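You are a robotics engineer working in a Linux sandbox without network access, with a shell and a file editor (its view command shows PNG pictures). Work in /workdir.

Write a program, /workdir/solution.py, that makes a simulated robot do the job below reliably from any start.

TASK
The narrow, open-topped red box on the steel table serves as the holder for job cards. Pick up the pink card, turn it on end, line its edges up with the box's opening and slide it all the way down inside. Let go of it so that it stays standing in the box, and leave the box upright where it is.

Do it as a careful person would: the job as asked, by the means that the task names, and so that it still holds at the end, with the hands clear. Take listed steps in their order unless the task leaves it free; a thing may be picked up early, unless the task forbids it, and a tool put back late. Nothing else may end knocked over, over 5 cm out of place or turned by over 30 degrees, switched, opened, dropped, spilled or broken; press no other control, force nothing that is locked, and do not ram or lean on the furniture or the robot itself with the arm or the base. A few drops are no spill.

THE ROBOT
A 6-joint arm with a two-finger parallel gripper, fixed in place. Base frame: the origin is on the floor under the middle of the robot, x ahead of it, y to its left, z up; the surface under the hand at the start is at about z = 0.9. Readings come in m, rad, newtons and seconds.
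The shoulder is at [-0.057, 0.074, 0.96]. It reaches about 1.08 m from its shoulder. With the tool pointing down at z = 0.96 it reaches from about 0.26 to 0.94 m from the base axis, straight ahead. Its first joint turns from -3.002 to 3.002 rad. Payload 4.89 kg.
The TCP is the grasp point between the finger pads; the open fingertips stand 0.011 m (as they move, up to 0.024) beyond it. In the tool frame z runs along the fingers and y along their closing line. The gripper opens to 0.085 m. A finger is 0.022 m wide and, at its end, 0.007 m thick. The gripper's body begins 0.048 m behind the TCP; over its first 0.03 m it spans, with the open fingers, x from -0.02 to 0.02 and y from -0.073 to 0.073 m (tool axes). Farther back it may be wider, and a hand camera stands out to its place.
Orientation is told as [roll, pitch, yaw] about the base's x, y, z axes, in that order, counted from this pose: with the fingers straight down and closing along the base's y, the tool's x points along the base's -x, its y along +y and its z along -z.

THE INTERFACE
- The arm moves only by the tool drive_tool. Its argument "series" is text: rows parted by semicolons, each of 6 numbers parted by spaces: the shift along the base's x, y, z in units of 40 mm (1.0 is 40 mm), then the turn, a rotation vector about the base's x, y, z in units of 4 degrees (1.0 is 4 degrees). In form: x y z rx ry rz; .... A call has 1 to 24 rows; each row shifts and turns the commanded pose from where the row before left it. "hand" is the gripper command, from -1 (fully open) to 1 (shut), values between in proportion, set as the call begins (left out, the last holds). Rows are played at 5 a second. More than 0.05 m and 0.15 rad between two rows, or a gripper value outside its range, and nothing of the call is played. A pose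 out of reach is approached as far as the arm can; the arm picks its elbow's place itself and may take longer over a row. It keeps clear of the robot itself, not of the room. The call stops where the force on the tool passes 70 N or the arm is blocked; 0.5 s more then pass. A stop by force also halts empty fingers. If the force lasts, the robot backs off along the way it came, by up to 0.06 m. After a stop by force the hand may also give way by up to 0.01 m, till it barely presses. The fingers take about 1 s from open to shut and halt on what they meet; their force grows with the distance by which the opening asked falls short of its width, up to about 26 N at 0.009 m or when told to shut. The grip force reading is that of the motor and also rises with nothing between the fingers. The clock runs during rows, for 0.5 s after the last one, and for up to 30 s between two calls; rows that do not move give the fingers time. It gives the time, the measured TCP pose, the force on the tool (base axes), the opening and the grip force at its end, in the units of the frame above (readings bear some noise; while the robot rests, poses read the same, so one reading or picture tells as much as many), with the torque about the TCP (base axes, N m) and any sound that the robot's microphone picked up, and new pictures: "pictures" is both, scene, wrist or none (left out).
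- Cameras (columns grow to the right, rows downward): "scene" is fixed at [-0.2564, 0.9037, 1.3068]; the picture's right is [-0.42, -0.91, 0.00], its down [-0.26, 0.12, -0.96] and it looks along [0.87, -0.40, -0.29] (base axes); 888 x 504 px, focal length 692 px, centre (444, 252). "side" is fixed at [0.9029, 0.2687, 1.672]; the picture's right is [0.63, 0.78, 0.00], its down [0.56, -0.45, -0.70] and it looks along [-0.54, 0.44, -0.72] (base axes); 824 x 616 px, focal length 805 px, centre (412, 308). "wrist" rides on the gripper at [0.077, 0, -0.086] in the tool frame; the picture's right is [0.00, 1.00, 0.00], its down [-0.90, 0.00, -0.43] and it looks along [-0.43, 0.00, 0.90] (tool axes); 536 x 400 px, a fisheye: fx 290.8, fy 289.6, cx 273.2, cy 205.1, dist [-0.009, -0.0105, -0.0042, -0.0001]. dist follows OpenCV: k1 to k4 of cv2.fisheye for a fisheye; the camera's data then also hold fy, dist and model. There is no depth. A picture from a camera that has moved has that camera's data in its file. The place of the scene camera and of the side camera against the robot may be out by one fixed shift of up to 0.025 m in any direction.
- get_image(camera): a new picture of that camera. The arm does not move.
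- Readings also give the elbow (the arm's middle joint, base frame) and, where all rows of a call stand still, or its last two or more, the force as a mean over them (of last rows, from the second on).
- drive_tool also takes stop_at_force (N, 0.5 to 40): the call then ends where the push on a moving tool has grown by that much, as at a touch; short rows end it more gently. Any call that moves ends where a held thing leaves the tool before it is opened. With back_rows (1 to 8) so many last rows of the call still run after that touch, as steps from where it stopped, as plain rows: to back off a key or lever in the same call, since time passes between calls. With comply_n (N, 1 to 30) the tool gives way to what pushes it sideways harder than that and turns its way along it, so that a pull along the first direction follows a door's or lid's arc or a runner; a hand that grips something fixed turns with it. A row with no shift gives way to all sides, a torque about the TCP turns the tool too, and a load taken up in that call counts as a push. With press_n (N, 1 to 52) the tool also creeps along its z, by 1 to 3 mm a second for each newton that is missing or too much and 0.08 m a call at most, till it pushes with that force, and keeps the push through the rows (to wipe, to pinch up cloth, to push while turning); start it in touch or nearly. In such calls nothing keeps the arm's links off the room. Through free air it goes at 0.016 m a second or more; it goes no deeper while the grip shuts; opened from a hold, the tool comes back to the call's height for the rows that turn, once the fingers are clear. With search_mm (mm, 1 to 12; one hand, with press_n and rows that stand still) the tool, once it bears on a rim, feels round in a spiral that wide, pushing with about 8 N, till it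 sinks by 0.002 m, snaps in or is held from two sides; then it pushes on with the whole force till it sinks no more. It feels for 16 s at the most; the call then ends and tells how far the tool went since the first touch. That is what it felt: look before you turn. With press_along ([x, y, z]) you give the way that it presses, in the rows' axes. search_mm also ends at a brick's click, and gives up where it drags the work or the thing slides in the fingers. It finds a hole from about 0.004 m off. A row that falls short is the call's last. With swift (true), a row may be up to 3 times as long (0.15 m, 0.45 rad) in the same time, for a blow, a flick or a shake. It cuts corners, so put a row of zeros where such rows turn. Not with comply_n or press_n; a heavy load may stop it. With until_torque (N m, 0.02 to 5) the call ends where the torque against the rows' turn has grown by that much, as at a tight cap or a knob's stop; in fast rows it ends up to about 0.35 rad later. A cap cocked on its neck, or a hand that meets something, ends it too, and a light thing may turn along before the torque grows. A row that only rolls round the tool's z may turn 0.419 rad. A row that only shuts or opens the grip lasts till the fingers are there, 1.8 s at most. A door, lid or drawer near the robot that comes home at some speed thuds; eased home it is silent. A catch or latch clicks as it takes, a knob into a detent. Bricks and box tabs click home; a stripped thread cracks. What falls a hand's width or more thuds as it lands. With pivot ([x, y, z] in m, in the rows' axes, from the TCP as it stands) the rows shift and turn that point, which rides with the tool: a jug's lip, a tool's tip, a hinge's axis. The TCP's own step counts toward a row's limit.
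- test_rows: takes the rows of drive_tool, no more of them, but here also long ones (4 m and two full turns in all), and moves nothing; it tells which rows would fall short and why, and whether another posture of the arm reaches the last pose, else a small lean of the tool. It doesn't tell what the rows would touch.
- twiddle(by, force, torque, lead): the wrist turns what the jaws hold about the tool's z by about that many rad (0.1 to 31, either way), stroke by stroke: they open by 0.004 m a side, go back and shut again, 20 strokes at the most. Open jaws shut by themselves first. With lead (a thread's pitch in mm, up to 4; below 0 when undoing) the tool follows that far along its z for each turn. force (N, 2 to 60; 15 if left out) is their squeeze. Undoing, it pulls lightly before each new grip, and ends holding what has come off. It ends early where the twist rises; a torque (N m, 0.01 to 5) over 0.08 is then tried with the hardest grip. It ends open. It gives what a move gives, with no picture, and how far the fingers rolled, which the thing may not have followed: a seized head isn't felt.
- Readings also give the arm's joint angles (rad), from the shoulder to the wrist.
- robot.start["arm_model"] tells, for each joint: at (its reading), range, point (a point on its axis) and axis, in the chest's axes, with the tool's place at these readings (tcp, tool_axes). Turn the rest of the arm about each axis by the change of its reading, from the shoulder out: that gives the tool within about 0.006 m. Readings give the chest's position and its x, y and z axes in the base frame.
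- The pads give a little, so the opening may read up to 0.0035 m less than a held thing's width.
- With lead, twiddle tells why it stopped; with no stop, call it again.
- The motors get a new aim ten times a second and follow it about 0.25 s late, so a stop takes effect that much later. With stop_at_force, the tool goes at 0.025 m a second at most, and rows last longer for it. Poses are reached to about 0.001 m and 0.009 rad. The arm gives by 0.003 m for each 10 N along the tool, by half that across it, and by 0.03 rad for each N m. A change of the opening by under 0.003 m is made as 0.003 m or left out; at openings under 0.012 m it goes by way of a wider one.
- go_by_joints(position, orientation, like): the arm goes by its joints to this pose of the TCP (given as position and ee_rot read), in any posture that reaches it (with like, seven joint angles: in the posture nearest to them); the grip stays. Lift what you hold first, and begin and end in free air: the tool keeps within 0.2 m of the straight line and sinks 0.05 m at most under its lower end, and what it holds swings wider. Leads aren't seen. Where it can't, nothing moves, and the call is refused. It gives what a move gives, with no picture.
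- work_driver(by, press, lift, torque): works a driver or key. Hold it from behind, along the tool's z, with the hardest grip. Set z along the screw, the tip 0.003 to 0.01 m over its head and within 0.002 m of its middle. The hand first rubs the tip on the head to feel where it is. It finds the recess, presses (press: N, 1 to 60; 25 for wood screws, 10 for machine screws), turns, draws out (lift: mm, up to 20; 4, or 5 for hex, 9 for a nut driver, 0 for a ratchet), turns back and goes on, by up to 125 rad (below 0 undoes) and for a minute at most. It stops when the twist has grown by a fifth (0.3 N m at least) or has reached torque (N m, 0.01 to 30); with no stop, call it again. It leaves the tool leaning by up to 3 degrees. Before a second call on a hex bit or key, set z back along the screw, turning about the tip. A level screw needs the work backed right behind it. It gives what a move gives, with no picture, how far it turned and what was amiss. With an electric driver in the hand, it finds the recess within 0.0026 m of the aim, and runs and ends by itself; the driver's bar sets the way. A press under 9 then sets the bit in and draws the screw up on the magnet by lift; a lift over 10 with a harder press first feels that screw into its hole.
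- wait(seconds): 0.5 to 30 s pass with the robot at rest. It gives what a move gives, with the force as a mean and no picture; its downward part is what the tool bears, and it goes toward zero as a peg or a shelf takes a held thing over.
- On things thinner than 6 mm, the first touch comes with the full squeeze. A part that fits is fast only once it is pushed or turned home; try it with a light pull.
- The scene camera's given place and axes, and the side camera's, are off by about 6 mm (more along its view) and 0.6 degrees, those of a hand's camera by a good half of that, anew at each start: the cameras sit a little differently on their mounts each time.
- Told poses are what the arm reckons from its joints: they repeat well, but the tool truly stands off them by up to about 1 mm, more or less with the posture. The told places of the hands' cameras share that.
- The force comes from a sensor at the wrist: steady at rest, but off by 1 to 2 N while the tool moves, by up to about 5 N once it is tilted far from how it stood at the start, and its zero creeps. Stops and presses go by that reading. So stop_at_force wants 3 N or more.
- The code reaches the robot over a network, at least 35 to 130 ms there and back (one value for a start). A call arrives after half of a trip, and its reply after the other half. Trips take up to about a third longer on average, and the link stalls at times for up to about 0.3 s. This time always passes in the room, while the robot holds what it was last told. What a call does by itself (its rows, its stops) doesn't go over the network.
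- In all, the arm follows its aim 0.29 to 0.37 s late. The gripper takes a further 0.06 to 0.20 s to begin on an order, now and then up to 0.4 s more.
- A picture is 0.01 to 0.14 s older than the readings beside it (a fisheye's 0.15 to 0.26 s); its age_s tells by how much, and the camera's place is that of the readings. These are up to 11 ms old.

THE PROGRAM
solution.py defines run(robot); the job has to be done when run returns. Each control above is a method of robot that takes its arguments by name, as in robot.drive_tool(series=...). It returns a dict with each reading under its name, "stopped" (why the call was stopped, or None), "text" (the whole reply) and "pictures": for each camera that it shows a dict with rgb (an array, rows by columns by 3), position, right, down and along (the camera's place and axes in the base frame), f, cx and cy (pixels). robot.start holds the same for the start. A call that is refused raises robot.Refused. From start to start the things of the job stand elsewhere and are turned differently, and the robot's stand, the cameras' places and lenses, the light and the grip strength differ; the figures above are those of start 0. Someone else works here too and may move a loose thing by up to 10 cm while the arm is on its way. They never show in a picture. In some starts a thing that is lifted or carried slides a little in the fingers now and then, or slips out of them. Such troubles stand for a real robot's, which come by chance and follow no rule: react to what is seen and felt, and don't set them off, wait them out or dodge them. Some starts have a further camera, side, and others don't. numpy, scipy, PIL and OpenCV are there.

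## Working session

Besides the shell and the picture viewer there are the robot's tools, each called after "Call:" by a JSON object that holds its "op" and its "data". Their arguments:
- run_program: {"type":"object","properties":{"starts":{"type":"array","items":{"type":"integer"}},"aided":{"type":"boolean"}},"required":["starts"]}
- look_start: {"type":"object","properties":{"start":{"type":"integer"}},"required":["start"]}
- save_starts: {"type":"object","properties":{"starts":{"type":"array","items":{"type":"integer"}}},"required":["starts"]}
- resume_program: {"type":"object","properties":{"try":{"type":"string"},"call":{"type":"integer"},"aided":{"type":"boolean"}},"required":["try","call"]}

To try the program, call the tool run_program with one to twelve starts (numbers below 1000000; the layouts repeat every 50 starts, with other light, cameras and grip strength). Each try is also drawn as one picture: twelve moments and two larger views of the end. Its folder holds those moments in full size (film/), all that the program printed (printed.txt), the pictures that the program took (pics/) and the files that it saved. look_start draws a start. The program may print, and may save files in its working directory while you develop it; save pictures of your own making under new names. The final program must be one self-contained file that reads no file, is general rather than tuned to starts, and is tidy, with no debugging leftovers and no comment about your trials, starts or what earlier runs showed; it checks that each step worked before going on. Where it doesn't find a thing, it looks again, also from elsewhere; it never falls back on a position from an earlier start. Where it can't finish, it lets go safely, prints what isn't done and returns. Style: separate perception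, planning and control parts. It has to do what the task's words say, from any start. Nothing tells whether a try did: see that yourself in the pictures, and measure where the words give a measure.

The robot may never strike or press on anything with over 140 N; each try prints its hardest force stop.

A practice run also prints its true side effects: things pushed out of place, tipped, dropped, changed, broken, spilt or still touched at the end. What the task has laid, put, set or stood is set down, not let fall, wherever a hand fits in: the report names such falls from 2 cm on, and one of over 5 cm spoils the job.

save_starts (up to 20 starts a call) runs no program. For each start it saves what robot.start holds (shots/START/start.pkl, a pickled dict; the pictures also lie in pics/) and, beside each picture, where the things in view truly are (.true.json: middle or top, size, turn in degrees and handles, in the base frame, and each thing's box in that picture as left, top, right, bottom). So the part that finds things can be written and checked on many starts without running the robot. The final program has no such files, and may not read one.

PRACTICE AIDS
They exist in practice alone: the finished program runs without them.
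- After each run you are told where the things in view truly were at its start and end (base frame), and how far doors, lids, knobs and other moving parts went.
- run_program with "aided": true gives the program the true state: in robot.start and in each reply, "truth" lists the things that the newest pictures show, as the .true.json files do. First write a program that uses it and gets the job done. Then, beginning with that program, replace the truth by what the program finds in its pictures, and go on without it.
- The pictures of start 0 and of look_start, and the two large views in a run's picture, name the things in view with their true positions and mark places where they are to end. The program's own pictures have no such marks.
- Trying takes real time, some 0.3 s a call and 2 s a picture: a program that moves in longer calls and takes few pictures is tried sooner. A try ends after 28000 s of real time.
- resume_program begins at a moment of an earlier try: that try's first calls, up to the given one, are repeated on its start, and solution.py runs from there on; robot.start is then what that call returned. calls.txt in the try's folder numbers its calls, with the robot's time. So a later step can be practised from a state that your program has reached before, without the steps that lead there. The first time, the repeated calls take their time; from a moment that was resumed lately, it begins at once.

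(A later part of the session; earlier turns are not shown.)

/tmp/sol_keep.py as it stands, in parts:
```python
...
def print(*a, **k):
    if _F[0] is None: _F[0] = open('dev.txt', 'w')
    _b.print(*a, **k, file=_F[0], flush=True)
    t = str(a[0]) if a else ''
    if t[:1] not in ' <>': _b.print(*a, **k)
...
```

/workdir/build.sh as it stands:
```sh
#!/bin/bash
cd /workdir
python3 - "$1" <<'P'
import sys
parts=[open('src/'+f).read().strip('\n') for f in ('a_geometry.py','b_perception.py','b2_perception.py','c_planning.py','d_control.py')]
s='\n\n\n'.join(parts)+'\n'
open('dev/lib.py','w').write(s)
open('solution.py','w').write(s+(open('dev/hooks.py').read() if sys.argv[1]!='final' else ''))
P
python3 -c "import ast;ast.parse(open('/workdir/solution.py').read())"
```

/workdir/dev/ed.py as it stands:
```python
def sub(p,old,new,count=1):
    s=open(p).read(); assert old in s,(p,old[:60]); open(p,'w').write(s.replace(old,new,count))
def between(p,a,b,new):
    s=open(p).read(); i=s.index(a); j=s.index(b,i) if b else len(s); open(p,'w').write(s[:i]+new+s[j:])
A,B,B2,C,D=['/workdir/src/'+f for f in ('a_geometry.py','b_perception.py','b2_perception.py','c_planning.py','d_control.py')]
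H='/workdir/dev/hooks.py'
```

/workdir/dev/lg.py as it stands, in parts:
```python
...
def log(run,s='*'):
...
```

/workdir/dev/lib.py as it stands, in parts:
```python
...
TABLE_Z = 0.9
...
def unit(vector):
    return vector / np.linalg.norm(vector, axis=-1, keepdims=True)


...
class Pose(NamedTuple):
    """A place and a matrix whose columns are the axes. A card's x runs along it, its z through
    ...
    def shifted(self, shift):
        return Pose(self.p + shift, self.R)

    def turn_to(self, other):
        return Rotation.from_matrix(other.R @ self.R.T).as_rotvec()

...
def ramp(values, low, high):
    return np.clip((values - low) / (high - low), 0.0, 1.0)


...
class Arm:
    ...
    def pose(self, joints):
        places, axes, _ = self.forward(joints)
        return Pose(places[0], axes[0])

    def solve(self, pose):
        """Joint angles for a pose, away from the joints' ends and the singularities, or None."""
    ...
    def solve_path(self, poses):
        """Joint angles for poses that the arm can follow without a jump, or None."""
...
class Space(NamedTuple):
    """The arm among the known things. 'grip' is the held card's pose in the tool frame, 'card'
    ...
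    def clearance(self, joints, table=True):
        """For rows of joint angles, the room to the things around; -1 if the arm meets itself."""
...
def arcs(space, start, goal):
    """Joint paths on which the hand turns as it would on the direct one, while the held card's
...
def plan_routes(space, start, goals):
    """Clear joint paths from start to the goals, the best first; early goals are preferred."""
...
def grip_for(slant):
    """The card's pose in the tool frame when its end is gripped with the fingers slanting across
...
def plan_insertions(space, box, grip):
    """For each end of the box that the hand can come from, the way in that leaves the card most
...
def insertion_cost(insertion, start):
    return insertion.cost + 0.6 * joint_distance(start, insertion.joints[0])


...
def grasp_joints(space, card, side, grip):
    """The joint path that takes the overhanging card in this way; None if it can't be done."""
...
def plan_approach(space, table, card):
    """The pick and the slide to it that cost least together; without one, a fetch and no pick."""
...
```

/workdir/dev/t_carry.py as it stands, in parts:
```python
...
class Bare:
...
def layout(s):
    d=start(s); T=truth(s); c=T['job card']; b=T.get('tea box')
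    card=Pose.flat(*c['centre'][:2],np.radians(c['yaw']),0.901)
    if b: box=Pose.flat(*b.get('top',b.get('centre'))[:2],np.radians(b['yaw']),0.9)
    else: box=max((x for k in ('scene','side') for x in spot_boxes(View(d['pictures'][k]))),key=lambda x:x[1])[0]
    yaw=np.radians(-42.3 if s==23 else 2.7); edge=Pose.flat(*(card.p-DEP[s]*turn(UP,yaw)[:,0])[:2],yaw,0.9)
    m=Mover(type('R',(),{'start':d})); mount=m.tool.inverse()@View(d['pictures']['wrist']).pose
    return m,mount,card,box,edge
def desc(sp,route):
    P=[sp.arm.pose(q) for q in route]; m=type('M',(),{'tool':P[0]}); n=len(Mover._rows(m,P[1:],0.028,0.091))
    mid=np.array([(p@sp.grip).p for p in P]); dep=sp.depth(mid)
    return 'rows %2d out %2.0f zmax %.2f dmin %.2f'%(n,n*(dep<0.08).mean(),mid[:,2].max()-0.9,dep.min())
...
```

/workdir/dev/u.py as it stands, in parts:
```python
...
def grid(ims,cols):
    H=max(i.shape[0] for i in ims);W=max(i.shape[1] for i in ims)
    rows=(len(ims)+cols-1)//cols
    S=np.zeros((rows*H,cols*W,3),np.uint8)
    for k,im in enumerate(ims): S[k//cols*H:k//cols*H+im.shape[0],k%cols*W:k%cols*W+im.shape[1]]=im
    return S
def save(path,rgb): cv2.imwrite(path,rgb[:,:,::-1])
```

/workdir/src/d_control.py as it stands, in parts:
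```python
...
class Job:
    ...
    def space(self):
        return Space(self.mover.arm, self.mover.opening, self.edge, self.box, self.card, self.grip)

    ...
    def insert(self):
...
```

```bash
cd /workdir && for f in runs/020_start{52,69,76} runs/018_start59; do echo == $f; grep -B4 -A7 "rows.*held thing left" $f/dev.txt | grep -v "picture\|^<\|^>\|test_rows" | grep -A4 -B3 "w 0.0[01].* held thing left" | cut -c1-150; done; grep -v picture runs/020_start70/dev.txt | tail -32 | head -14 | cut -c1-200
```

```text
== runs/020_start52
== runs/020_start69
== runs/020_start76
== runs/018_start59
    #99 t124.1 rows24  [0.1828, 0.4836, 0.9885] F [3.5, 1.1, 1.7] w 0.0184 0.1  
    #100 t126.8 rows10  [0.1478, 0.5341, 0.9719] F [3.0, 1.4, 1.4] w 0.0184 0.1  
    #101 t128.7 rows6  [0.1479, 0.5349, 0.9024] F [3.5, 1.8, 1.7] w 0.0184 0.0  
    #102 t133.2 rows19 {'stop_at_force': 4.0} [0.1977, 0.5122, 0.9026] F [2.6, 2.0, 1.5] w 0.0184 0.1  
    #103 t135.6 rows6 {'hand': 1.0} [0.1977, 0.5123, 0.9026] F [2.5, 2.0, 1.2] w 0.0024 37.3  
      TRUE job card [0.248 0.503 0.903] yaw 179.0 tilt 0 [0.901, 0.904] 
    #104 t137.3 rows5  [0.199, 0.5119, 0.9778] F [2.9, 1.8, 1.1] w 0.0024 38.0  
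      TRUE job card [0.249 0.502 0.978] yaw 178.0 tilt 0 [0.976, 0.979] INHAND [-0.8 -0.6  0.1] ext 0.002
<< take cpu 0.1 | card - | box err 1.0 1.6 mm 0.2 deg | edge 0.2582 2.69  | werr [3.3206 0.2529]
>> insert
<< insert cpu 0.7 | card - | box err 1.0 1.6 mm 0.2 deg | edge 0.2582 2.69  | werr [3.3206 0.2529]
< attempt cpu 13.1 | card - | box err 1.0 1.6 mm 0.2 deg | edge 0.2582 2.69  | werr [3.3206 0.2529]
Setback: no clear route was found.
> recover
```

```bash
cd /workdir && cat > /tmp/v.py <<'E'
import sys; sys.path.insert(0,'/workdir/dev')
from lg import *
ims=[]
for s in (50,53,61,69):
    L,st=log(20,s); W=[e for e in L if e['cam']=='wrist' and e['step'][-1]=='insert'][-4:]+[e for e in L if 'card_stands' in e['step']][-1:]
    for e in W: ims.append(cv2.resize(e['pic']['rgb'],(402,300),interpolation=cv2.INTER_AREA))
save('/tmp/m.png',grid(ims,5))
E
python /tmp/v.py
```

```text
(no output)
```

View /tmp/m.png

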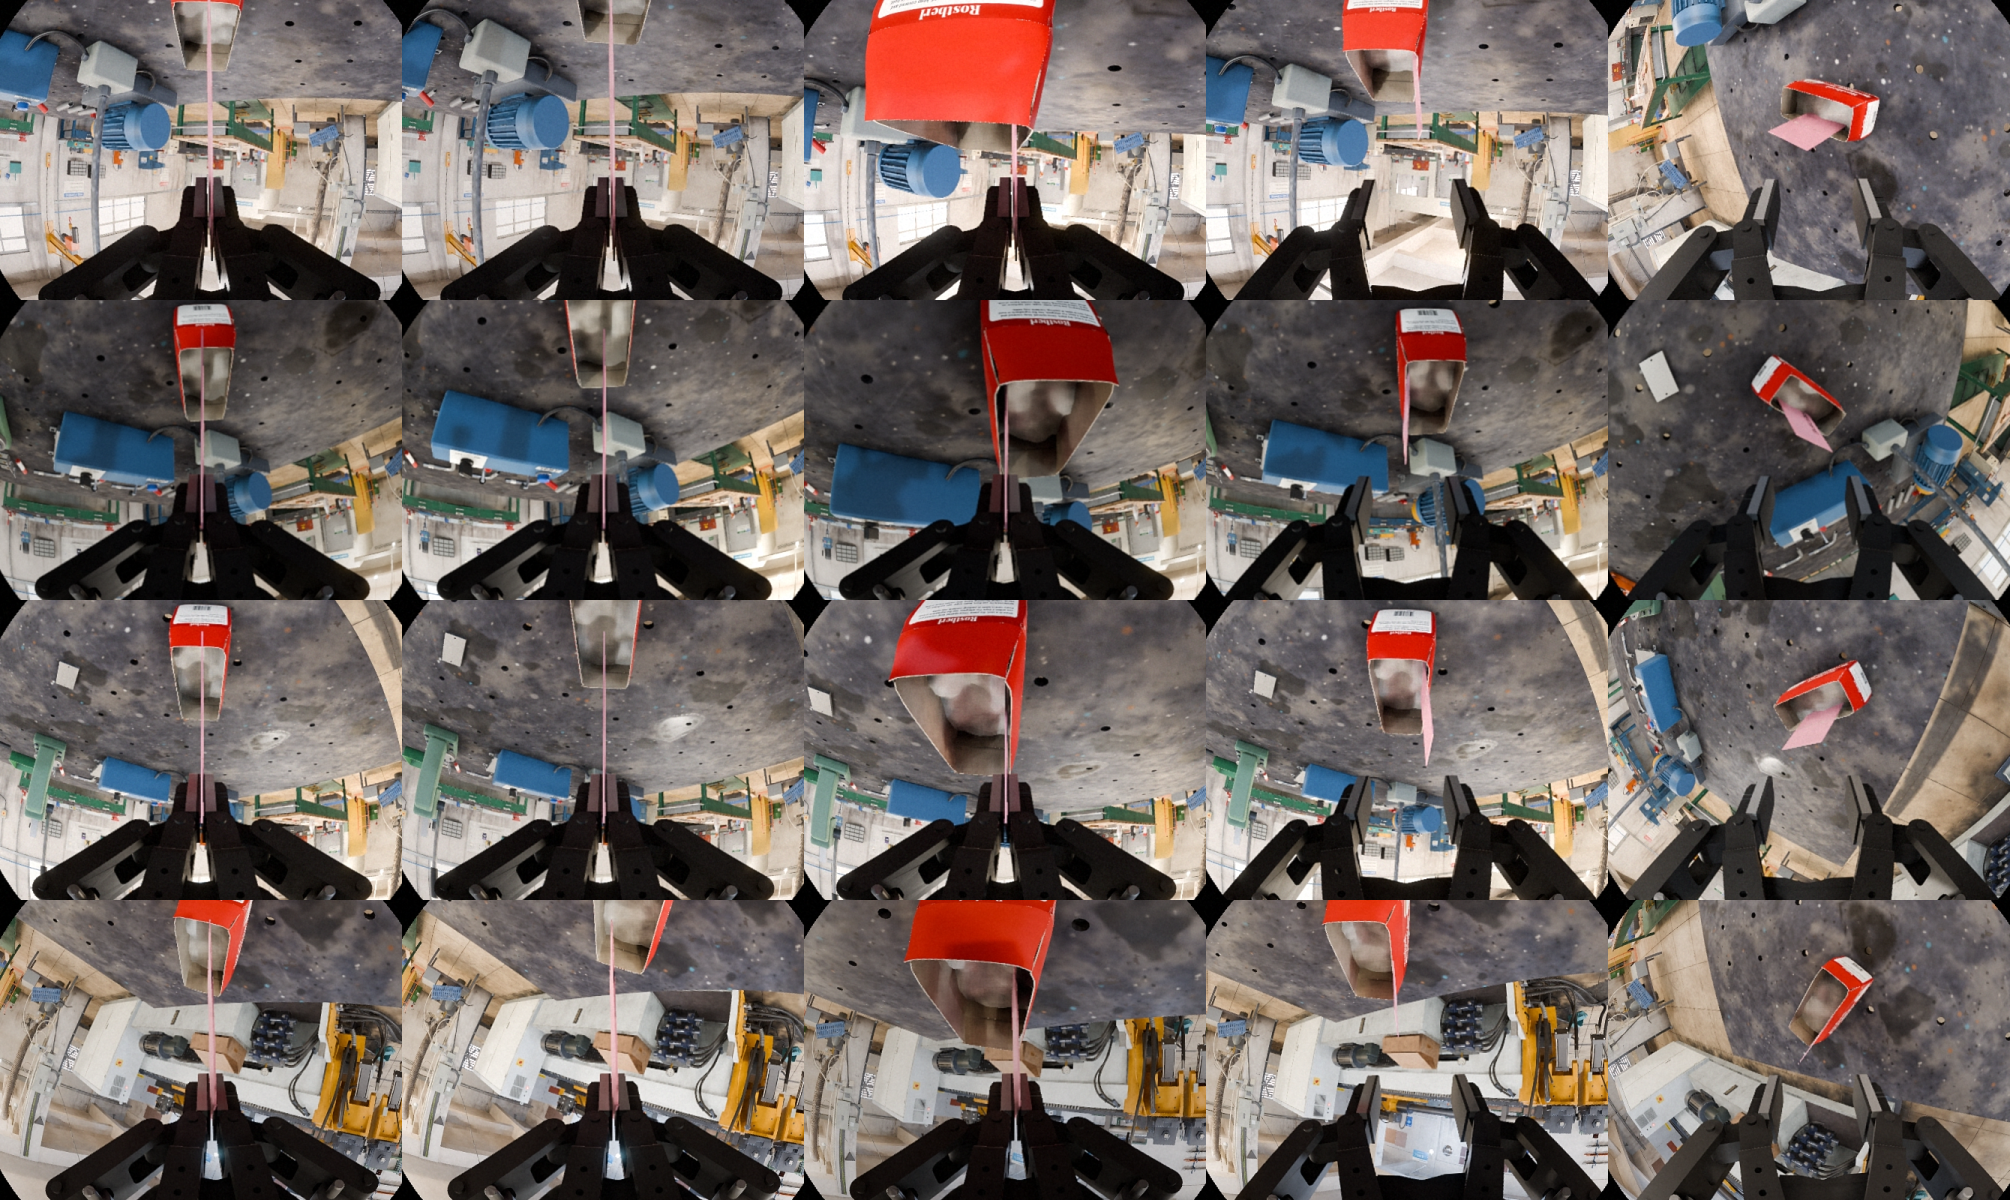

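```bash
cd /workdir && for f in runs/020_start{52,69,76} runs/018_start59 runs/016_start52; do echo == $f; grep -v "picture\|test_rows" $f/dev.txt | awk '/^<< take/{p=1} /^>> spot|^>> card_stands/{if(p==1)p=2} {if(p==1 && ($0~/#|TRUE job/)) print substr($0,1,135); if (p==2 && $0~/TRUE job|^<< /) {print substr($0,1,100); p=0}}'; done
```

```text
== runs/020_start52
    #114 t162.9 rows24  [0.5582, 0.4553, 1.0399] F [1.6, 1.5, -0.7] w 0.0024 29.7  
      TRUE job card [0.562 0.404 1.036] yaw 94.0 tilt 88 [0.993, 1.079] INHAND [-0.1 -0.5 -0.6] ext 0.087
    #115 t164.9 rows24  [0.6657, 0.4117, 1.081] F [1.2, 0.6, -0.1] w 0.0 26.7 stopped in row 7: the held thing left the tool; the comma
      TRUE job card [0.657 0.364 0.901] yaw 74.0 tilt 0 [0.9, 0.902] INHAND [  33.8 -154.3   34.8] ext 0.099
    #116 t167.6 rows6 {'hand': -0.13} [0.6656, 0.4118, 1.0809] F [0.9, 0.8, -0.4] w 0.0476 0.0  
<< spot_things cpu 1.4 | card err -0.5 1.5 mm 0.3 deg | box err -1.0 2.1 mm -0.0 deg | edge 0.2620 2
    #161 t245.2 rows24  [0.273, 0.6141, 1.1394] F [0.6, 0.9, -1.2] w 0.0024 29.6  
      TRUE job card [0.312 0.581 1.128] yaw -42.0 tilt 94 [1.087, 1.17] INHAND [ 0.7 -0.4 -0.6] ext 0.083
    #162 t248.1 rows24  [0.3087, 0.7129, 1.3726] F [-0.8, 0.5, -1.3] w 0.0 29.1 stopped in row 11: the held thing left the tool; the co
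      TRUE job card [0.348 0.772 0.901] yaw -69.0 tilt 180 [0.9, 0.902] INHAND [ 228.7 -302.8  229.4] ext 0.120
    #163 t250.9 rows6 {'hand': -0.13} [0.309, 0.7129, 1.3728] F [-0.7, 0.8, -1.5] w 0.0476 0.0  
<< spot_things cpu 1.6 | card err -1.7 -1.7 mm 0.1 deg | box err -1.6 1.6 mm -0.2 deg | edge 0.2620 
    #218 t334.0 rows24  [0.5281, 0.8643, 1.2614] F [-0.6, 0.5, -1.4] w 0.0024 29.8  
      TRUE job card [0.544 0.876 1.214] yaw 33.0 tilt 92 [1.143, 1.285] INHAND [-0.1  1.3  0.2] ext 0.142
    #219 t337.3 rows13  [0.4845, 0.8344, 1.1184] F [0.1, 0.6, -1.7] w 0.0024 29.9  
      TRUE job card [0.486 0.85  1.069] yaw 110.0 tilt 73 [1.008, 1.131] INHAND [ 0.4  1.2 -0.7] ext 0.122
    #222 t340.0 rows4  [0.5433, 0.872, 1.1183] F [0.0, 0.9, -1.2] w 0.0024 30.3  
      TRUE job card [0.545 0.889 1.07 ] yaw 110.0 tilt 73 [1.009, 1.131] INHAND [-0.3  0.5  0.2] ext 0.122
    #225 t346.8 rows24 {'stop_at_force': 4.0} [0.5404, 0.8819, 1.0255] F [-0.3, 1.1, -1.0] w 0.0024 29.4  
      TRUE job card [0.547 0.889 0.971] yaw 89.0 tilt 85 [0.907, 1.036] INHAND [ 3.7 -0.7 -0.3] ext 0.127
    #226 t348.1 rows6 {'stop_at_force': 4.0} [0.5402, 0.8804, 1.0217] F [0.4, 1.5, -0.3] w 0.0024 29.9 stopped in row 4: the force on t
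      TRUE job card [0.547 0.887 0.967] yaw 89.0 tilt 86 [0.903, 1.032] INHAND [ 3.8 -0.7 -0.2] ext 0.127
      TRUE job card [0.548 0.887 0.968] yaw 84.0 tilt 86 [0.903, 1.032] INHAND [ 2.8 -0.8 -0.7] ext 0.127
    #229 t351.9 rows6 {'hand': -0.06} [0.5406, 0.8812, 1.0217] F [-0.4, 1.0, -1.4] w 0.0448 0.1  
      TRUE job card [0.551 0.883 0.966] yaw 110.0 tilt 81 [0.903, 1.029] INHAND [ 4.5 -2.3 -5.6] ext 0.127
    #230 t354.6 rows10  [0.4896, 0.8391, 1.0918] F [-0.3, 1.4, -1.7] w 0.0448 0.0  
<< card_stands cpu 0.3 | card err -4.7 4.5 mm -0.1 deg | box err -1.6 1.7 mm -0.1 deg | edge 0.2627 
== runs/020_start69
    #79 t106.6 rows24  [0.3523, 0.5627, 1.0583] F [-0.9, -1.3, 0.1] w 0.0 17.8 stopped in row 18: the held thing left the tool; the com
      TRUE job card [0.343 0.477 0.901] yaw 148.0 tilt 0 [0.9, 0.902] INHAND [   0.4 -162.2   23.8] ext 0.083
    #80 t109.3 rows6 {'hand': -0.13} [0.3526, 0.5626, 1.0583] F [-1.3, -1.3, -0.1] w 0.0479 0.1  
<< spot_things cpu 2.1 | card err 1.4 -1.5 mm 0.9 deg | box err 1.2 0.5 mm 0.5 deg | edge 0.2617 3.0
    #127 t185.0 rows24  [0.4164, 0.5976, 1.107] F [-0.7, -0.7, -0.5] w 0.0 16.5 stopped in row 22: the held thing left the tool; the co
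      TRUE job card [0.403 0.543 0.901] yaw 145.0 tilt 0 [0.9, 0.902] INHAND [  15.1 -187.8   53.7] ext 0.102
    #128 t187.8 rows6 {'hand': -0.13} [0.4163, 0.5974, 1.1069] F [-0.8, -0.7, -0.4] w 0.0482 0.0  
<< spot_things cpu 2.0 | card err 1.6 -0.7 mm -0.1 deg | box err 1.6 0.5 mm 0.5 deg | edge 0.2617 3.
    #194 t286.1 rows24  [0.2478, 0.7403, 1.2753] F [0.2, -0.6, -0.6] w 0.0025 16.2  
      TRUE job card [0.292 0.741 1.241] yaw 176.0 tilt 110 [1.179, 1.303] INHAND [ 2.2 -9.4 -0. ] ext 0.113
    #195 t290.8 rows20  [0.4453, 0.8165, 1.1167] F [1.0, 1.3, -0.9] w 0.0025 17.1  
      TRUE job card [0.443 0.844 1.061] yaw -100.0 tilt 110 [0.995, 1.126] INHAND [  8.3 -10.5  -0.2] ext 0.120
      TRUE job card [0.443 0.843 1.061] yaw -100.0 tilt 110 [0.995, 1.126] INHAND [ 8.2 -9.8  0.5] ext 0.120
    #198 t293.5 rows4  [0.4034, 0.8713, 1.1162] F [1.6, 0.8, -1.1] w 0.0025 16.5  
      TRUE job card [0.401 0.898 1.06 ] yaw -101.0 tilt 110 [0.995, 1.125] INHAND [  8.5 -10.2   0.9] ext 0.120
    #201 t300.3 rows24 {'stop_at_force': 4.0} [0.4093, 0.88, 1.0303] F [1.6, 1.6, -0.2] w 0.0025 16.4 stopped in row 24: the force on t
      TRUE job card [0.401 0.898 0.971] yaw -80.0 tilt 99 [0.903, 1.04] INHAND [ 9.  -9.4  0.2] ext 0.126
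      TRUE job card [0.4   0.898 0.971] yaw -80.0 tilt 99 [0.903, 1.04] INHAND [  8.9 -10.3   0.6] ext 0.126
    #204 t303.9 rows6 {'hand': -0.06} [0.4093, 0.8799, 1.0303] F [1.4, 1.4, -0.7] w 0.0446 0.1  
      TRUE job card [0.388 0.902 0.966] yaw -128.0 tilt 101 [0.903, 1.028] INHAND [ 13.2 -22.4   5.5] ext 0.126
    #205 t306.7 rows10  [0.425, 0.8243, 1.1001] F [1.1, 1.5, -1.5] w 0.0446 0.1  
<< card_stands cpu 0.3 | card err 18.8 -12.3 mm 0.6 deg | box err 0.7 0.8 mm 0.6 deg | edge 0.2617 3
== runs/020_start76
    #91 t131.0 rows24  [0.3664, 0.5802, 1.0883] F [-1.7, -1.3, -0.4] w 0.0 24.2 stopped in row 17: the held thing left the tool; the co
      TRUE job card [0.349 0.495 0.901] yaw -37.0 tilt 0 [0.9, 0.902] INHAND [  -0.7 -192.2    4.7] ext 0.077
    #92 t133.5 rows6 {'hand': -0.13} [0.3663, 0.5803, 1.0885] F [-1.6, -1.5, -0.4] w 0.048 0.0  
<< spot_things cpu 1.8 | card err 0.4 -0.6 mm 0.0 deg | box err 4.0 0.2 mm 0.3 deg | edge 0.2621 2.7
    #136 t202.3 rows24  [0.3839, 0.5687, 1.0967] F [-1.3, -1.0, 0.1] w 0.0 25.6 stopped in row 19: the held thing left the tool; the co
      TRUE job card [0.386 0.512 0.901] yaw -48.0 tilt 0 [0.9, 0.902] INHAND [   2.  -188.4  -11.2] ext 0.078
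    #137 t205.0 rows6 {'hand': -0.13} [0.3841, 0.5684, 1.0966] F [-1.4, -1.1, -0.5] w 0.0477 0.0  
<< spot_things cpu 1.7 | card err -0.1 0.0 mm 0.4 deg | box err 3.8 -0.1 mm 0.5 deg | edge 0.2621 2.
    #181 t274.0 rows24  [0.4336, 0.5917, 1.1196] F [-0.8, -1.6, -0.4] w 0.0024 25.9  
      TRUE job card [0.45  0.55  1.094] yaw -69.0 tilt 95 [1.036, 1.152] INHAND [-1.1 -5.1 -0. ] ext 0.106
    #182 t278.9 rows21  [0.5861, 0.5905, 1.123] F [0.5, 0.9, 1.3] w 0.0024 25.6  
      TRUE job card [0.597 0.596 1.073] yaw 2.0 tilt 94 [1.006, 1.14] INHAND [-1.  -4.2  0.8] ext 0.127
    #185 t281.6 rows4  [0.6436, 0.6316, 1.1235] F [-0.2, 0.0, 1.7] w 0.0024 26.2  
      TRUE job card [0.655 0.637 1.074] yaw 4.0 tilt 94 [1.007, 1.141] INHAND [-1.4 -4.   0.5] ext 0.127
      TRUE job card [0.656 0.637 1.074] yaw 4.0 tilt 94 [1.007, 1.14] INHAND [-1.4 -4.7 -0. ] ext 0.127
    #188 t288.3 rows24 {'stop_at_force': 4.0} [0.636, 0.6408, 1.0298] F [-0.1, -0.2, 1.3] w 0.0024 26.1  
      TRUE job card [0.647 0.646 0.98 ] yaw 2.0 tilt 94 [0.913, 1.047] INHAND [-1.2 -4.   0.6] ext 0.127
    #189 t289.9 rows7 {'stop_at_force': 4.0} [0.6347, 0.643, 1.0196] F [0.4, 0.8, 2.6] w 0.0024 25.9 stopped in row 5: the force on the
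      TRUE job card [0.646 0.648 0.97 ] yaw 1.0 tilt 94 [0.903, 1.036] INHAND [-1.3 -4.1  0.2] ext 0.127
    #192 t293.6 rows6 {'hand': -0.06} [0.6341, 0.6437, 1.0194] F [0.3, 0.4, 1.6] w 0.0447 0.1  
      TRUE job card [0.646 0.657 0.966] yaw -50.0 tilt 99 [0.903, 1.029] INHAND [ 2.  -9.9  6.5] ext 0.127
    #193 t296.3 rows10  [0.5861, 0.6005, 1.0966] F [0.7, -0.2, 1.3] w 0.0447 0.0  
<< card_stands cpu 0.3 | card err -4.0 -11.3 mm -0.5 deg | box err 4.0 -0.1 mm 0.5 deg | edge 0.2621
== runs/018_start59
    #105 t133.3 rows24  [0.3938, 0.5527, 1.0152] F [0.3, -0.1, 0.7] w 0.0 32.7 stopped in row 16: the held thing left the tool; the com
      TRUE job card [0.374 0.464 0.901] yaw -50.0 tilt 0 [0.9, 0.902] INHAND [ 35.5 109.1  10.6] ext 0.086
    #106 t135.8 rows6 {'hand': -0.13} [0.3936, 0.5528, 1.0152] F [0.9, -0.3, 0.7] w 0.0479 0.0  
<< spot_things cpu 1.4 | card err 0.2 -0.6 mm 0.0 deg | box err -0.2 -0.1 mm -0.4 deg | edge 0.3065 
    #152 t202.6 rows24  [0.4268, 0.5885, 1.0486] F [0.5, 2.1, -0.1] w 0.0023 37.6  
      TRUE job card [0.435 0.554 1.01 ] yaw -72.0 tilt 76 [0.942, 1.078] INHAND [ 0.7  0.8 -0.2] ext 0.136
    #153 t205.5 rows11  [0.4226, 0.6062, 1.0917] F [-0.5, 0.7, 0.9] w 0.0023 37.6  
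      TRUE job card [0.431 0.605 1.04 ] yaw -42.0 tilt 99 [0.971, 1.11] INHAND [ 0.8 -0.   0.1] ext 0.139
    #157 t209.8 rows9  [0.3905, 0.771, 1.1224] F [0.0, 0.4, 1.5] w 0.0023 38.0  
      TRUE job card [0.397 0.782 1.067] yaw 29.0 tilt 97 [1.002, 1.132] INHAND [4.9 2.2 0.8] ext 0.127
      TRUE job card [0.396 0.782 1.068] yaw 29.0 tilt 97 [1.002, 1.133] INHAND [ 4.   2.2 -0.1] ext 0.127
    #162 t216.7 rows24 {'stop_at_force': 4.0} [0.3845, 0.771, 1.0273] F [-0.1, 0.7, 1.5] w 0.0023 37.5  
      TRUE job card [0.39  0.782 0.972] yaw 29.0 tilt 97 [0.907, 1.037] INHAND [ 4.7  2.3 -0.3] ext 0.127
    #163 t217.9 rows6 {'stop_at_force': 4.0} [0.3835, 0.7715, 1.0232] F [-0.2, 1.0, 1.7] w 0.0023 37.6 stopped in row 3: the force on t
      TRUE job card [0.39  0.783 0.968] yaw 29.0 tilt 97 [0.903, 1.033] INHAND [4.7 2.7 0.8] ext 0.127
    #164 t220.8 rows6 {'hand': -0.06} [0.3834, 0.7715, 1.0233] F [-0.2, 0.7, 1.3] w 0.0449 0.0  
      TRUE job card [0.381 0.786 0.965] yaw 5.0 tilt 104 [0.903, 1.027] INHAND [ 6.8  6.4 -8.1] ext 0.127
    #165 t223.5 rows10  [0.3694, 0.7029, 1.0941] F [0.4, 1.0, 0.9] w 0.0449 0.1  
<< card_stands cpu 0.3 | card err 6.3 -7.2 mm -0.1 deg | box err -1.2 0.2 mm -0.1 deg | edge 0.3065 
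== runs/016_start52
    #77 t109.7 rows24  [0.3228, 0.6748, 1.1876] F [0.3, 0.9, -0.5] w 0.0 26.8 stopped in row 21: the held thing left the tool; the comm
      TRUE job card [0.333 0.645 0.901] yaw -142.0 tilt 0 [0.9, 0.902] INHAND [105.8 202.6 119.1] ext 0.127
    #78 t112.5 rows6 {'hand': -0.13} [0.3228, 0.6749, 1.1877] F [0.1, 1.1, -0.9] w 0.0476 0.0  
<< spot_things cpu 2.1 | card err -2.3 0.2 mm -0.1 deg | box err -1.4 1.8 mm 0.0 deg | edge 0.2620 2
    #134 t195.1 rows24  [0.2358, 0.754, 1.4204] F [0.1, 1.0, -1.8] w 0.0024 30.1  
      TRUE job card [0.267 0.798 1.423] yaw -121.0 tilt 56 [1.382, 1.464] INHAND [ 0.9  6.8 -0.3] ext 0.095
    #135 t199.8 rows24  [0.3534, 0.8412, 1.2437] F [-0.2, 1.0, -0.9] w 0.0 28.7 stopped in row 20: the held thing left the tool; the co
      TRUE job card [0.348 0.912 0.901] yaw -73.0 tilt 0 [0.9, 0.902] INHAND [253.4 130.4 103.2] ext 0.131
    #136 t202.5 rows6 {'hand': -0.13} [0.3534, 0.8412, 1.2437] F [-0.3, 0.9, -0.8] w 0.0476 0.0  
<< spot_things cpu 4.1 | card err -12.0 8.9 mm -0.3 deg | box err -1.6 1.8 mm -0.1 deg | edge 0.2625
```

```bash
cd /workdir && cat > dev/t_c2.py <<'E'
import sys; sys.path.insert(0,'/workdir/dev')
from t_carry import *
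np.set_printoptions(precision=2,suppress=True,linewidth=200)
for s in eval(sys.argv[1]):
    m,mount,card,box,edge=layout(s); arm=m.arm; sp=Space(arm,0.048,edge,box,card)
    p,sl=plan_approach(sp,Bare(),card)
    g=grip_for(p.slant); sp=Space(arm,0.0,edge,box,None,g); q=grasp_joints(sp,p.card,p.side,g)[-1]
    ins=min(plan_insertions(sp,box,g),key=lambda i:insertion_cost(i,q))
    P=ins.poses[0]; P=P.shifted(-0.07*unit(P.R[:,2]*[1,1,0])); goal=arm.solve(P)
    t0=time.process_time(); r=next(plan_routes(sp,q,[goal]),None) if goal is not None else None
    print(s,'q',q,'goal',goal,goal is not None and sp.clearance(goal),'|',desc(sp,r) if r is not None else 'NONE','%.1fs'%(time.process_time()-t0))
E
python dev/t_c2.py "range(30)"
```

```text
0 q [ 1.43  0.82  1.2   0.45  2.53 -1.57] goal [ 0.71  0.79  1.06  2.91  1.28 -0.24] [0.03] | rows 45 out  9 zmax 0.20 dmin 0.02 0.2s
1 q [ 1.38  0.56  1.68  0.67  2.58 -1.57] goal [0.79 0.91 0.3  0.65 2.07 2.6 ] [0.03] | NONE 0.5s
2 q [ 1.43  0.88  1.1   0.41  2.53 -1.57] goal [1.05 0.82 0.92 2.63 1.95 0.67] [0.03] | rows 58 out  5 zmax 0.22 dmin 0.02 0.3s
3 q [ 1.42  0.83  1.18  0.44  2.53 -1.57] goal [0.67 0.65 1.08 2.46 1.51 0.04] [0.03] | rows 44 out  8 zmax 0.20 dmin 0.02 0.1s
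4 q [ 1.42  0.78  1.28  0.49  2.54 -1.57] goal [0.77 0.56 1.16 2.17 2.18 0.77] [0.03] | rows 62 out 13 zmax 0.47 dmin 0.02 0.5s
5 q [ 1.37  0.51  1.76  0.7   2.59 -1.57] goal [1.22 0.05 1.82 2.22 2.23 0.94] [0.03] | rows 54 out 54 zmax 0.27 dmin -0.04 0.5s
6 q [-1.72  0.18  2.27  0.88  0.93  1.57] goal [0.85 0.34 1.54 2.54 1.93 0.53] [0.03] | rows 67 out  6 zmax 0.35 dmin 0.02 0.2s
7 q [ 1.36  0.52  1.75  0.7   2.59 -1.57] goal [0.76 0.75 0.82 1.9  2.24 0.97] [0.03] | rows 58 out 31 zmax 0.27 dmin 0.01 0.5s
8 q [ 1.29  0.54  1.71  0.68  2.67 -1.57] goal [0.67 0.21 1.72 2.64 1.79 0.35] [0.03] | rows 65 out 14 zmax 0.52 dmin 0.02 0.5s
9 q [ 1.31  0.72  1.39  0.54  2.64 -1.57] goal [ 0.79  0.42  1.41  2.39  1.07 -0.75] [0.03] | rows 39 out 17 zmax 0.20 dmin 0.02 0.2s
10 q [-1.71  0.3   2.09  0.83  0.92  1.57] goal [0.52 0.66 0.92 1.63 2.3  1.58] [0.03] | rows 44 out  4 zmax 0.20 dmin 0.02 0.2s
11 q [ 1.38  0.57  1.67  0.66  2.58 -1.57] goal [ 0.93 -0.03  1.98  2.66  1.79  0.14] [0.03] | rows 47 out  7 zmax 0.22 dmin 0.02 0.4s
12 q [ 1.37  0.49  1.79  0.72  2.59 -1.57] goal [ 0.8   0.42  1.44  2.6   1.56 -0.11] [0.03] | rows 43 out  5 zmax 0.20 dmin 0.02 0.2s
13 q [ 1.4   0.68  1.46  0.57  2.56 -1.57] goal [ 0.77  0.46  1.39  2.58  1.5  -0.19] [0.03] | rows 43 out  5 zmax 0.20 dmin 0.02 0.2s
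14 q [ 1.41  0.84  1.17  0.44  2.55 -1.57] goal [ 0.77  0.28  1.61  2.48  1.11 -0.68] [0.03] | rows 39 out 13 zmax 0.20 dmin 0.02 0.2s
15 q [ 1.27  0.49  1.79  0.71  2.69 -1.57] goal [1.2  0.27 1.63 2.53 1.97 0.38] [0.03] | rows 49 out 49 zmax 0.27 dmin -0.04 0.4s
16 q [ 1.43  0.84  1.17  0.44  2.53 -1.57] goal [ 0.52  0.57  1.15  2.17  0.97 -0.97] [0.03] | rows 46 out  8 zmax 0.35 dmin 0.02 0.3s
17 q [ 1.3   0.43  1.89  0.75  2.66 -1.57] goal [1.25 0.53 1.07 1.5  2.3  1.84] [0.03] | rows 67 out 67 zmax 0.39 dmin -0.16 0.6s
18 q [ 1.36  0.67  1.49  0.59  2.6  -1.57] goal [ 0.74  0.82  0.91  2.58  1.1  -0.75] [0.03] | rows 47 out 16 zmax 0.32 dmin 0.02 0.4s
19 q [ 1.39  0.68  1.46  0.57  2.57 -1.57] goal [ 0.76  0.88  0.67  1.7   0.63 -1.82] [0.03] | rows 50 out  9 zmax 0.44 dmin 0.02 0.2s
20 q [ 1.43  0.84  1.17  0.44  2.53 -1.57] goal [0.82 0.84 0.72 1.92 2.3  1.55] [0.03] | NONE 0.5s
21 q [ 1.32  0.75  1.34  0.52  2.63 -1.57] goal [ 0.97  0.46  1.39  2.58  1.62 -0.05] [0.03] | rows 49 out  6 zmax 0.22 dmin 0.02 0.3s
22 q [ 1.39  0.52  1.74  0.69  2.56 -1.57] goal [0.66 0.42 1.3  1.89 2.29 1.43] [0.03] | rows 63 out 34 zmax 0.27 dmin -0.10 0.6s
23 q [ 0.61  0.65  1.52  0.6   2.56 -1.57] goal [0.21 0.81 0.62 1.35 2.3  1.79] [0.03] | rows 65 out 47 zmax 0.22 dmin -0.13 0.5s
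24 q [-1.57  0.45  1.86  0.74  0.78  1.57] goal [-0.15  0.25  1.66  2.56  1.2  -0.34] [0.03] | rows 62 out  4 zmax 0.27 dmin 0.03 0.1s
25 q [ 1.27  0.54  1.71  0.68  2.69 -1.57] goal [1.1  0.3  1.59 2.51 1.99 0.63] [0.03] | rows 51 out 51 zmax 0.27 dmin -0.02 0.4s
26 q [ 1.44  0.82  1.2   0.45  2.52 -1.57] goal [ 0.61  0.39  1.49  2.61  1.47 -0.  ] [0.03] | rows 51 out 13 zmax 0.35 dmin 0.02 0.2s
27 q [ 1.38  0.52  1.75  0.7   2.58 -1.57] goal [0.9  0.39 1.46 2.51 1.93 0.33] [0.03] | rows 53 out  7 zmax 0.22 dmin 0.02 0.4s
28 q [-1.44  0.08  2.38  0.9   0.65  1.57] goal [-0.02  0.26  1.66  2.65  1.43 -0.26] [0.03] | rows 58 out  5 zmax 0.27 dmin 0.02 0.1s
29 q [ 1.37  0.67  1.49  0.58  2.58 -1.57] goal [1.25 0.72 0.72 1.17 2.26 2.09] [0.03] | NONE 0.5s
```

```bash
cd /workdir && cat > /tmp/e1.py <<'E'
import sys; sys.path.insert(0,'/workdir/dev')
from ed import *
between(C,'def arcs(','def direct_ways','''def arcs(space, start, goal):
    """Joint paths on which the hand turns the short way, early or late, while the held card's
    middle follows a curve in over the table."""
    arm, grip = space.arm, space.grip
    first, last = (arm.pose(joints) for joints in (start, goal))
    ends = np.array([(tool @ grip).p for tool in (first, last)])
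    s = np.linspace(0, 1, 21)[1:-1, None]
    for timing in ((0.0, 1.0), (0.0, 0.6), (0.25, 1.0)):
        axes = Rotation.from_rotvec(ramp(s, *timing) * first.turn_to(last)).as_matrix() @ first.R
        for depth, height in itertools.product((0.05, 0.16, 0.26), (0.12, 0.17, 0.22, 0.3)):
            knots = np.array([[0.9, 0.1], [0.3, 0.7]]) @ ends
            knots += np.maximum(depth - space.depth(knots), 0)[:, None] * space.edge.R[:, 0]
            knots[:, 2] = TABLE_Z + height
            middles = ((1 - s) ** 3 * ends[0] + 3 * s * (1 - s) * ((1 - s) * knots[0] + s * knots[1])
                       + s ** 3 * ends[1])
            path = arm.solve_path([Pose(p - R @ grip.p, R) for p, R in zip(middles, axes)])
            if path is not None and np.abs(np.diff([start, *path, goal], axis=0)).max() < 0.7:
                yield [start, *path, goal]


''')
E
python /tmp/e1.py && ./build.sh dev && python dev/t_c2.py "range(30)"
```

```text
0 q [ 1.43  0.82  1.2   0.45  2.53 -1.57] goal [ 0.71  0.79  1.06  2.91  1.28 -0.24] [0.03] | rows 52 out  4 zmax 0.22 dmin 0.02 0.3s
1 q [ 1.38  0.56  1.68  0.67  2.58 -1.57] goal [0.79 0.91 0.3  0.65 2.07 2.6 ] [0.03] | NONE 0.4s
2 q [ 1.43  0.88  1.1   0.41  2.53 -1.57] goal [1.05 0.82 0.92 2.63 1.95 0.67] [0.03] | rows 58 out  5 zmax 0.22 dmin 0.02 0.3s
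3 q [ 1.42  0.83  1.18  0.44  2.53 -1.57] goal [0.67 0.65 1.08 2.46 1.51 0.04] [0.03] | rows 49 out  4 zmax 0.22 dmin 0.02 0.3s
4 q [ 1.42  0.78  1.28  0.49  2.54 -1.57] goal [0.77 0.56 1.16 2.17 2.18 0.77] [0.03] | rows 62 out 13 zmax 0.47 dmin 0.02 0.4s
5 q [ 1.37  0.51  1.76  0.7   2.59 -1.57] goal [1.22 0.05 1.82 2.22 2.23 0.94] [0.03] | rows 54 out 54 zmax 0.27 dmin -0.04 0.4s
6 q [-1.72  0.18  2.27  0.88  0.93  1.57] goal [0.85 0.34 1.54 2.54 1.93 0.53] [0.03] | rows 67 out  6 zmax 0.35 dmin 0.02 0.1s
7 q [ 1.36  0.52  1.75  0.7   2.59 -1.57] goal [0.76 0.75 0.82 1.9  2.24 0.97] [0.03] | rows 58 out 31 zmax 0.27 dmin 0.01 0.4s
8 q [ 1.29  0.54  1.71  0.68  2.67 -1.57] goal [0.67 0.21 1.72 2.64 1.79 0.35] [0.03] | rows 65 out 14 zmax 0.52 dmin 0.02 0.3s
9 q [ 1.31  0.72  1.39  0.54  2.64 -1.57] goal [ 0.79  0.42  1.41  2.39  1.07 -0.75] [0.03] | rows 42 out  4 zmax 0.20 dmin 0.02 0.1s
10 q [-1.71  0.3   2.09  0.83  0.92  1.57] goal [0.52 0.66 0.92 1.63 2.3  1.58] [0.03] | rows 56 out  6 zmax 0.27 dmin 0.02 0.1s
11 q [ 1.38  0.57  1.67  0.66  2.58 -1.57] goal [ 0.93 -0.03  1.98  2.66  1.79  0.14] [0.03] | rows 47 out  7 zmax 0.22 dmin 0.02 0.2s
12 q [ 1.37  0.49  1.79  0.72  2.59 -1.57] goal [ 0.8   0.42  1.44  2.6   1.56 -0.11] [0.03] | rows 51 out 21 zmax 0.35 dmin 0.02 0.1s
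13 q [ 1.4   0.68  1.46  0.57  2.56 -1.57] goal [ 0.77  0.46  1.39  2.58  1.5  -0.19] [0.03] | rows 49 out 18 zmax 0.35 dmin 0.02 0.1s
14 q [ 1.41  0.84  1.17  0.44  2.55 -1.57] goal [ 0.77  0.28  1.61  2.48  1.11 -0.68] [0.03] | rows 41 out  4 zmax 0.20 dmin 0.02 0.1s
15 q [ 1.27  0.49  1.79  0.71  2.69 -1.57] goal [1.2  0.27 1.63 2.53 1.97 0.38] [0.03] | rows 49 out 49 zmax 0.27 dmin -0.04 0.3s
16 q [ 1.43  0.84  1.17  0.44  2.53 -1.57] goal [ 0.52  0.57  1.15  2.17  0.97 -0.97] [0.03] | rows 40 out  4 zmax 0.20 dmin 0.02 0.2s
17 q [ 1.3   0.43  1.89  0.75  2.66 -1.57] goal [1.25 0.53 1.07 1.5  2.3  1.84] [0.03] | rows 67 out 67 zmax 0.39 dmin -0.16 0.5s
18 q [ 1.36  0.67  1.49  0.59  2.6  -1.57] goal [ 0.74  0.82  0.91  2.58  1.1  -0.75] [0.03] | rows 47 out 16 zmax 0.32 dmin 0.02 0.3s
19 q [ 1.39  0.68  1.46  0.57  2.57 -1.57] goal [ 0.76  0.88  0.67  1.7   0.63 -1.82] [0.03] | rows 40 out  6 zmax 0.20 dmin 0.02 0.1s
20 q [ 1.43  0.84  1.17  0.44  2.53 -1.57] goal [0.82 0.84 0.72 1.92 2.3  1.55] [0.03] | NONE 0.4s
21 q [ 1.32  0.75  1.34  0.52  2.63 -1.57] goal [ 0.97  0.46  1.39  2.58  1.62 -0.05] [0.03] | rows 49 out  6 zmax 0.22 dmin 0.02 0.2s
22 q [ 1.39  0.52  1.74  0.69  2.56 -1.57] goal [0.66 0.42 1.3  1.89 2.29 1.43] [0.03] | rows 63 out 34 zmax 0.27 dmin -0.10 0.5s
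23 q [ 0.61  0.65  1.52  0.6   2.56 -1.57] goal [0.21 0.81 0.62 1.35 2.3  1.79] [0.03] | rows 65 out 47 zmax 0.22 dmin -0.13 0.4s
24 q [-1.57  0.45  1.86  0.74  0.78  1.57] goal [-0.15  0.25  1.66  2.56  1.2  -0.34] [0.03] | rows 62 out  4 zmax 0.27 dmin 0.03 0.1s
25 q [ 1.27  0.54  1.71  0.68  2.69 -1.57] goal [1.1  0.3  1.59 2.51 1.99 0.63] [0.03] | rows 51 out 51 zmax 0.27 dmin -0.02 0.3s
26 q [ 1.44  0.82  1.2   0.45  2.52 -1.57] goal [ 0.61  0.39  1.49  2.61  1.47 -0.  ] [0.03] | rows 51 out 13 zmax 0.35 dmin 0.02 0.1s
27 q [ 1.38  0.52  1.75  0.7   2.58 -1.57] goal [0.9  0.39 1.46 2.51 1.93 0.33] [0.03] | rows 53 out  7 zmax 0.22 dmin 0.02 0.2s
28 q [-1.44  0.08  2.38  0.9   0.65  1.57] goal [-0.02  0.26  1.66  2.65  1.43 -0.26] [0.03] | rows 58 out  5 zmax 0.27 dmin 0.02 0.1s
29 q [ 1.37  0.67  1.49  0.58  2.58 -1.57] goal [1.25 0.72 0.72 1.17 2.26 2.09] [0.03] | NONE 0.4s
```

```bash
cd /workdir && cat > /tmp/v.py <<'E'
import sys; sys.path.insert(0,'/workdir/dev')
from t_carry import *
np.set_printoptions(precision=2,suppress=True,linewidth=200)
for s in (20,22,8):
    m,mount,card,box,edge=layout(s); arm=m.arm; sp=Space(arm,0.048,edge,box,card)
    p,sl=plan_approach(sp,Bare(),card)
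    g=grip_for(p.slant); sp=Space(arm,0.0,edge,box,None,g); q=grasp_joints(sp,p.card,p.side,g)[-1]
    ins=min(plan_insertions(sp,box,g),key=lambda i:insertion_cost(i,q))
    P=ins.poses[0]; P=P.shifted(-0.07*unit(P.R[:,2]*[1,1,0])); goal=arm.solve(P)
    print(s,'box',box.p,np.degrees(box.yaw))
    for x in np.linspace(q,goal,11):
        T=arm.pose(x); c=T@g; print(x,'z',T.R[:,2],'x',T.R[:,0],'card',c.p-[0,0,.9],'dep %.2f'%sp.depth(c.p),'clr %.3f %.3f'%(sp.clearance(x)[0],sp.clearance(x,False)[0]))
E
python /tmp/v.py
```

```text
20 box [0.77 0.61 0.9 ] -42.0
[ 1.43  0.84  1.17  0.44  2.53 -1.57] z [ 0.73 -0.69 -0.  ] x [ 0.69  0.73 -0.  ] card [0.25 0.51 0.08] dep 0.02 clr 0.062 0.388
[ 1.37  0.84  1.13  0.59  2.5  -1.26] z [ 0.67 -0.73 -0.11] x [0.69 0.56 0.45] card [0.28 0.52 0.08] dep 0.05 clr -1.000 -1.000
[ 1.31  0.84  1.08  0.74  2.48 -0.95] z [ 0.61 -0.75 -0.23] x [0.58 0.23 0.78] card [0.31 0.52 0.07] dep 0.08 clr -1.000 -1.000
[ 1.25  0.84  1.04  0.89  2.46 -0.64] z [ 0.57 -0.75 -0.35] x [ 0.34 -0.17  0.93] card [0.34 0.53 0.07] dep 0.11 clr -1.000 -1.000
[ 1.19  0.84  0.99  1.03  2.44 -0.32] z [ 0.53 -0.72 -0.45] x [ 0.01 -0.53  0.85] card [0.37 0.54 0.07] dep 0.14 clr -1.000 -1.000
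[ 1.12  0.84  0.95  1.18  2.41 -0.01] z [ 0.51 -0.66 -0.55] x [-0.35 -0.74  0.57] card [0.41 0.55 0.06] dep 0.18 clr 0.030 0.265
[1.06 0.84 0.9  1.33 2.39 0.3 ] z [ 0.51 -0.59 -0.63] x [-0.64 -0.74  0.18] card [0.45 0.57 0.07] dep 0.22 clr 0.020 0.201
[1.   0.84 0.86 1.48 2.37 0.61] z [ 0.52 -0.51 -0.68] x [-0.82 -0.53 -0.23] card [0.5  0.59 0.07] dep 0.28 clr 0.018 0.142
[0.94 0.84 0.81 1.63 2.34 0.92] z [ 0.56 -0.42 -0.72] x [-0.82 -0.16 -0.54] card [0.56 0.61 0.09] dep 0.33 clr 0.030 0.099
[0.88 0.84 0.77 1.78 2.32 1.24] z [ 0.6  -0.34 -0.72] x [-0.67  0.28 -0.69] card [0.62 0.62 0.12] dep 0.40 clr 0.049 0.049
[0.82 0.84 0.72 1.92 2.3  1.55] z [ 0.67 -0.26 -0.7 ] x [-0.4   0.67 -0.63] card [0.69 0.62 0.17] dep 0.46 clr 0.028 0.028
22 box [0.68 0.35 0.9 ] 133.62490129168603
[ 1.39  0.52  1.74  0.69  2.56 -1.57] z [ 0.73 -0.69  0.  ] x [ 0.69  0.73 -0.  ] card [0.25 0.35 0.08] dep 0.02 clr 0.062 0.299
[ 1.32  0.51  1.7   0.81  2.54 -1.27] z [ 0.66 -0.75 -0.1 ] x [0.71 0.56 0.43] card [0.27 0.36 0.08] dep 0.04 clr -1.000 -1.000
[ 1.25  0.5   1.65  0.93  2.51 -0.97] z [ 0.59 -0.78 -0.2 ] x [0.6  0.26 0.76] card [0.3  0.36 0.09] dep 0.07 clr -1.000 -1.000
[ 1.17  0.49  1.61  1.05  2.48 -0.67] z [ 0.52 -0.8  -0.3 ] x [ 0.36 -0.11  0.92] card [0.32 0.36 0.09] dep 0.09 clr -1.000 -1.000
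[ 1.1   0.48  1.56  1.17  2.46 -0.37] z [ 0.47 -0.79 -0.4 ] x [ 0.03 -0.44  0.9 ] card [0.35 0.37 0.09] dep 0.12 clr -1.000 -1.000
[ 1.02  0.47  1.52  1.29  2.43 -0.07] z [ 0.43 -0.75 -0.5 ] x [-0.34 -0.64  0.69] card [0.38 0.37 0.09] dep 0.15 clr 0.048 0.206
[0.95 0.46 1.48 1.41 2.4  0.23] z [ 0.4  -0.71 -0.58] x [-0.66 -0.66  0.35] card [0.42 0.38 0.09] dep 0.19 clr 0.051 0.159
[0.88 0.45 1.43 1.53 2.37 0.53] z [ 0.4  -0.65 -0.65] x [-0.87 -0.49 -0.04] card [0.46 0.39 0.1 ] dep 0.23 clr 0.047 0.110
[0.8  0.44 1.39 1.65 2.35 0.83] z [ 0.41 -0.58 -0.7 ] x [-0.91 -0.18 -0.39] card [0.51 0.4  0.11] dep 0.28 clr 0.053 0.067
[0.73 0.43 1.35 1.77 2.32 1.13] z [ 0.45 -0.51 -0.73] x [-0.76  0.21 -0.61] card [0.57 0.4  0.14] dep 0.34 clr 0.023 0.023
[0.66 0.42 1.3  1.89 2.29 1.43] z [ 0.5  -0.45 -0.74] x [-0.48  0.57 -0.67] card [0.63 0.4  0.17] dep 0.40 clr 0.028 0.028
8 box [0.62 0.52 0.9 ] -165.0
[ 1.29  0.54  1.71  0.68  2.67 -1.57] z [ 0.73 -0.69  0.  ] x [ 0.69  0.73 -0.  ] card [0.31 0.37 0.08] dep 0.02 clr 0.062 0.200
[ 1.22  0.51  1.71  0.88  2.58 -1.38] z [ 0.62 -0.77 -0.12] x [0.75 0.54 0.37] card [0.32 0.35 0.07] dep 0.03 clr 0.044 0.201
[ 1.16  0.48  1.71  1.07  2.49 -1.19] z [ 0.52 -0.81 -0.27] x [0.71 0.24 0.66] card [0.33 0.34 0.06] dep 0.04 clr -1.000 -1.000
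[ 1.1   0.44  1.71  1.27  2.41 -0.99] z [ 0.43 -0.8  -0.42] x [ 0.56 -0.13  0.82] card [0.34 0.34 0.05] dep 0.05 clr -1.000 -1.000
[ 1.04  0.41  1.71  1.46  2.32 -0.8 ] z [ 0.36 -0.73 -0.58] x [ 0.33 -0.48  0.81] card [0.35 0.35 0.04] dep 0.06 clr -1.000 -1.000
[ 0.98  0.38  1.72  1.66  2.23 -0.61] z [ 0.32 -0.62 -0.72] x [ 0.04 -0.75  0.66] card [0.37 0.36 0.03] dep 0.08 clr -0.013 0.172
[ 0.92  0.34  1.72  1.86  2.14 -0.42] z [ 0.32 -0.46 -0.82] x [-0.25 -0.88  0.4 ] card [0.4  0.39 0.03] dep 0.11 clr -0.025 0.141
[ 0.85  0.31  1.72  2.05  2.05 -0.23] z [ 0.36 -0.29 -0.89] x [-0.49 -0.87  0.08] card [0.43 0.42 0.04] dep 0.14 clr -0.022 0.091
[ 0.79  0.28  1.72  2.25  1.96 -0.03] z [ 0.44 -0.11 -0.89] x [-0.66 -0.71 -0.24] card [0.47 0.45 0.07] dep 0.19 clr -0.000 0.047
[0.73 0.24 1.72 2.44 1.88 0.16] z [ 0.53  0.07 -0.85] x [-0.74 -0.46 -0.5 ] card [0.51 0.48 0.11] dep 0.23 clr 0.009 0.009
[0.67 0.21 1.72 2.64 1.79 0.35] z [ 0.63  0.22 -0.74] x [-0.73 -0.15 -0.67] card [0.55 0.49 0.17] dep 0.27 clr 0.028 0.028
```

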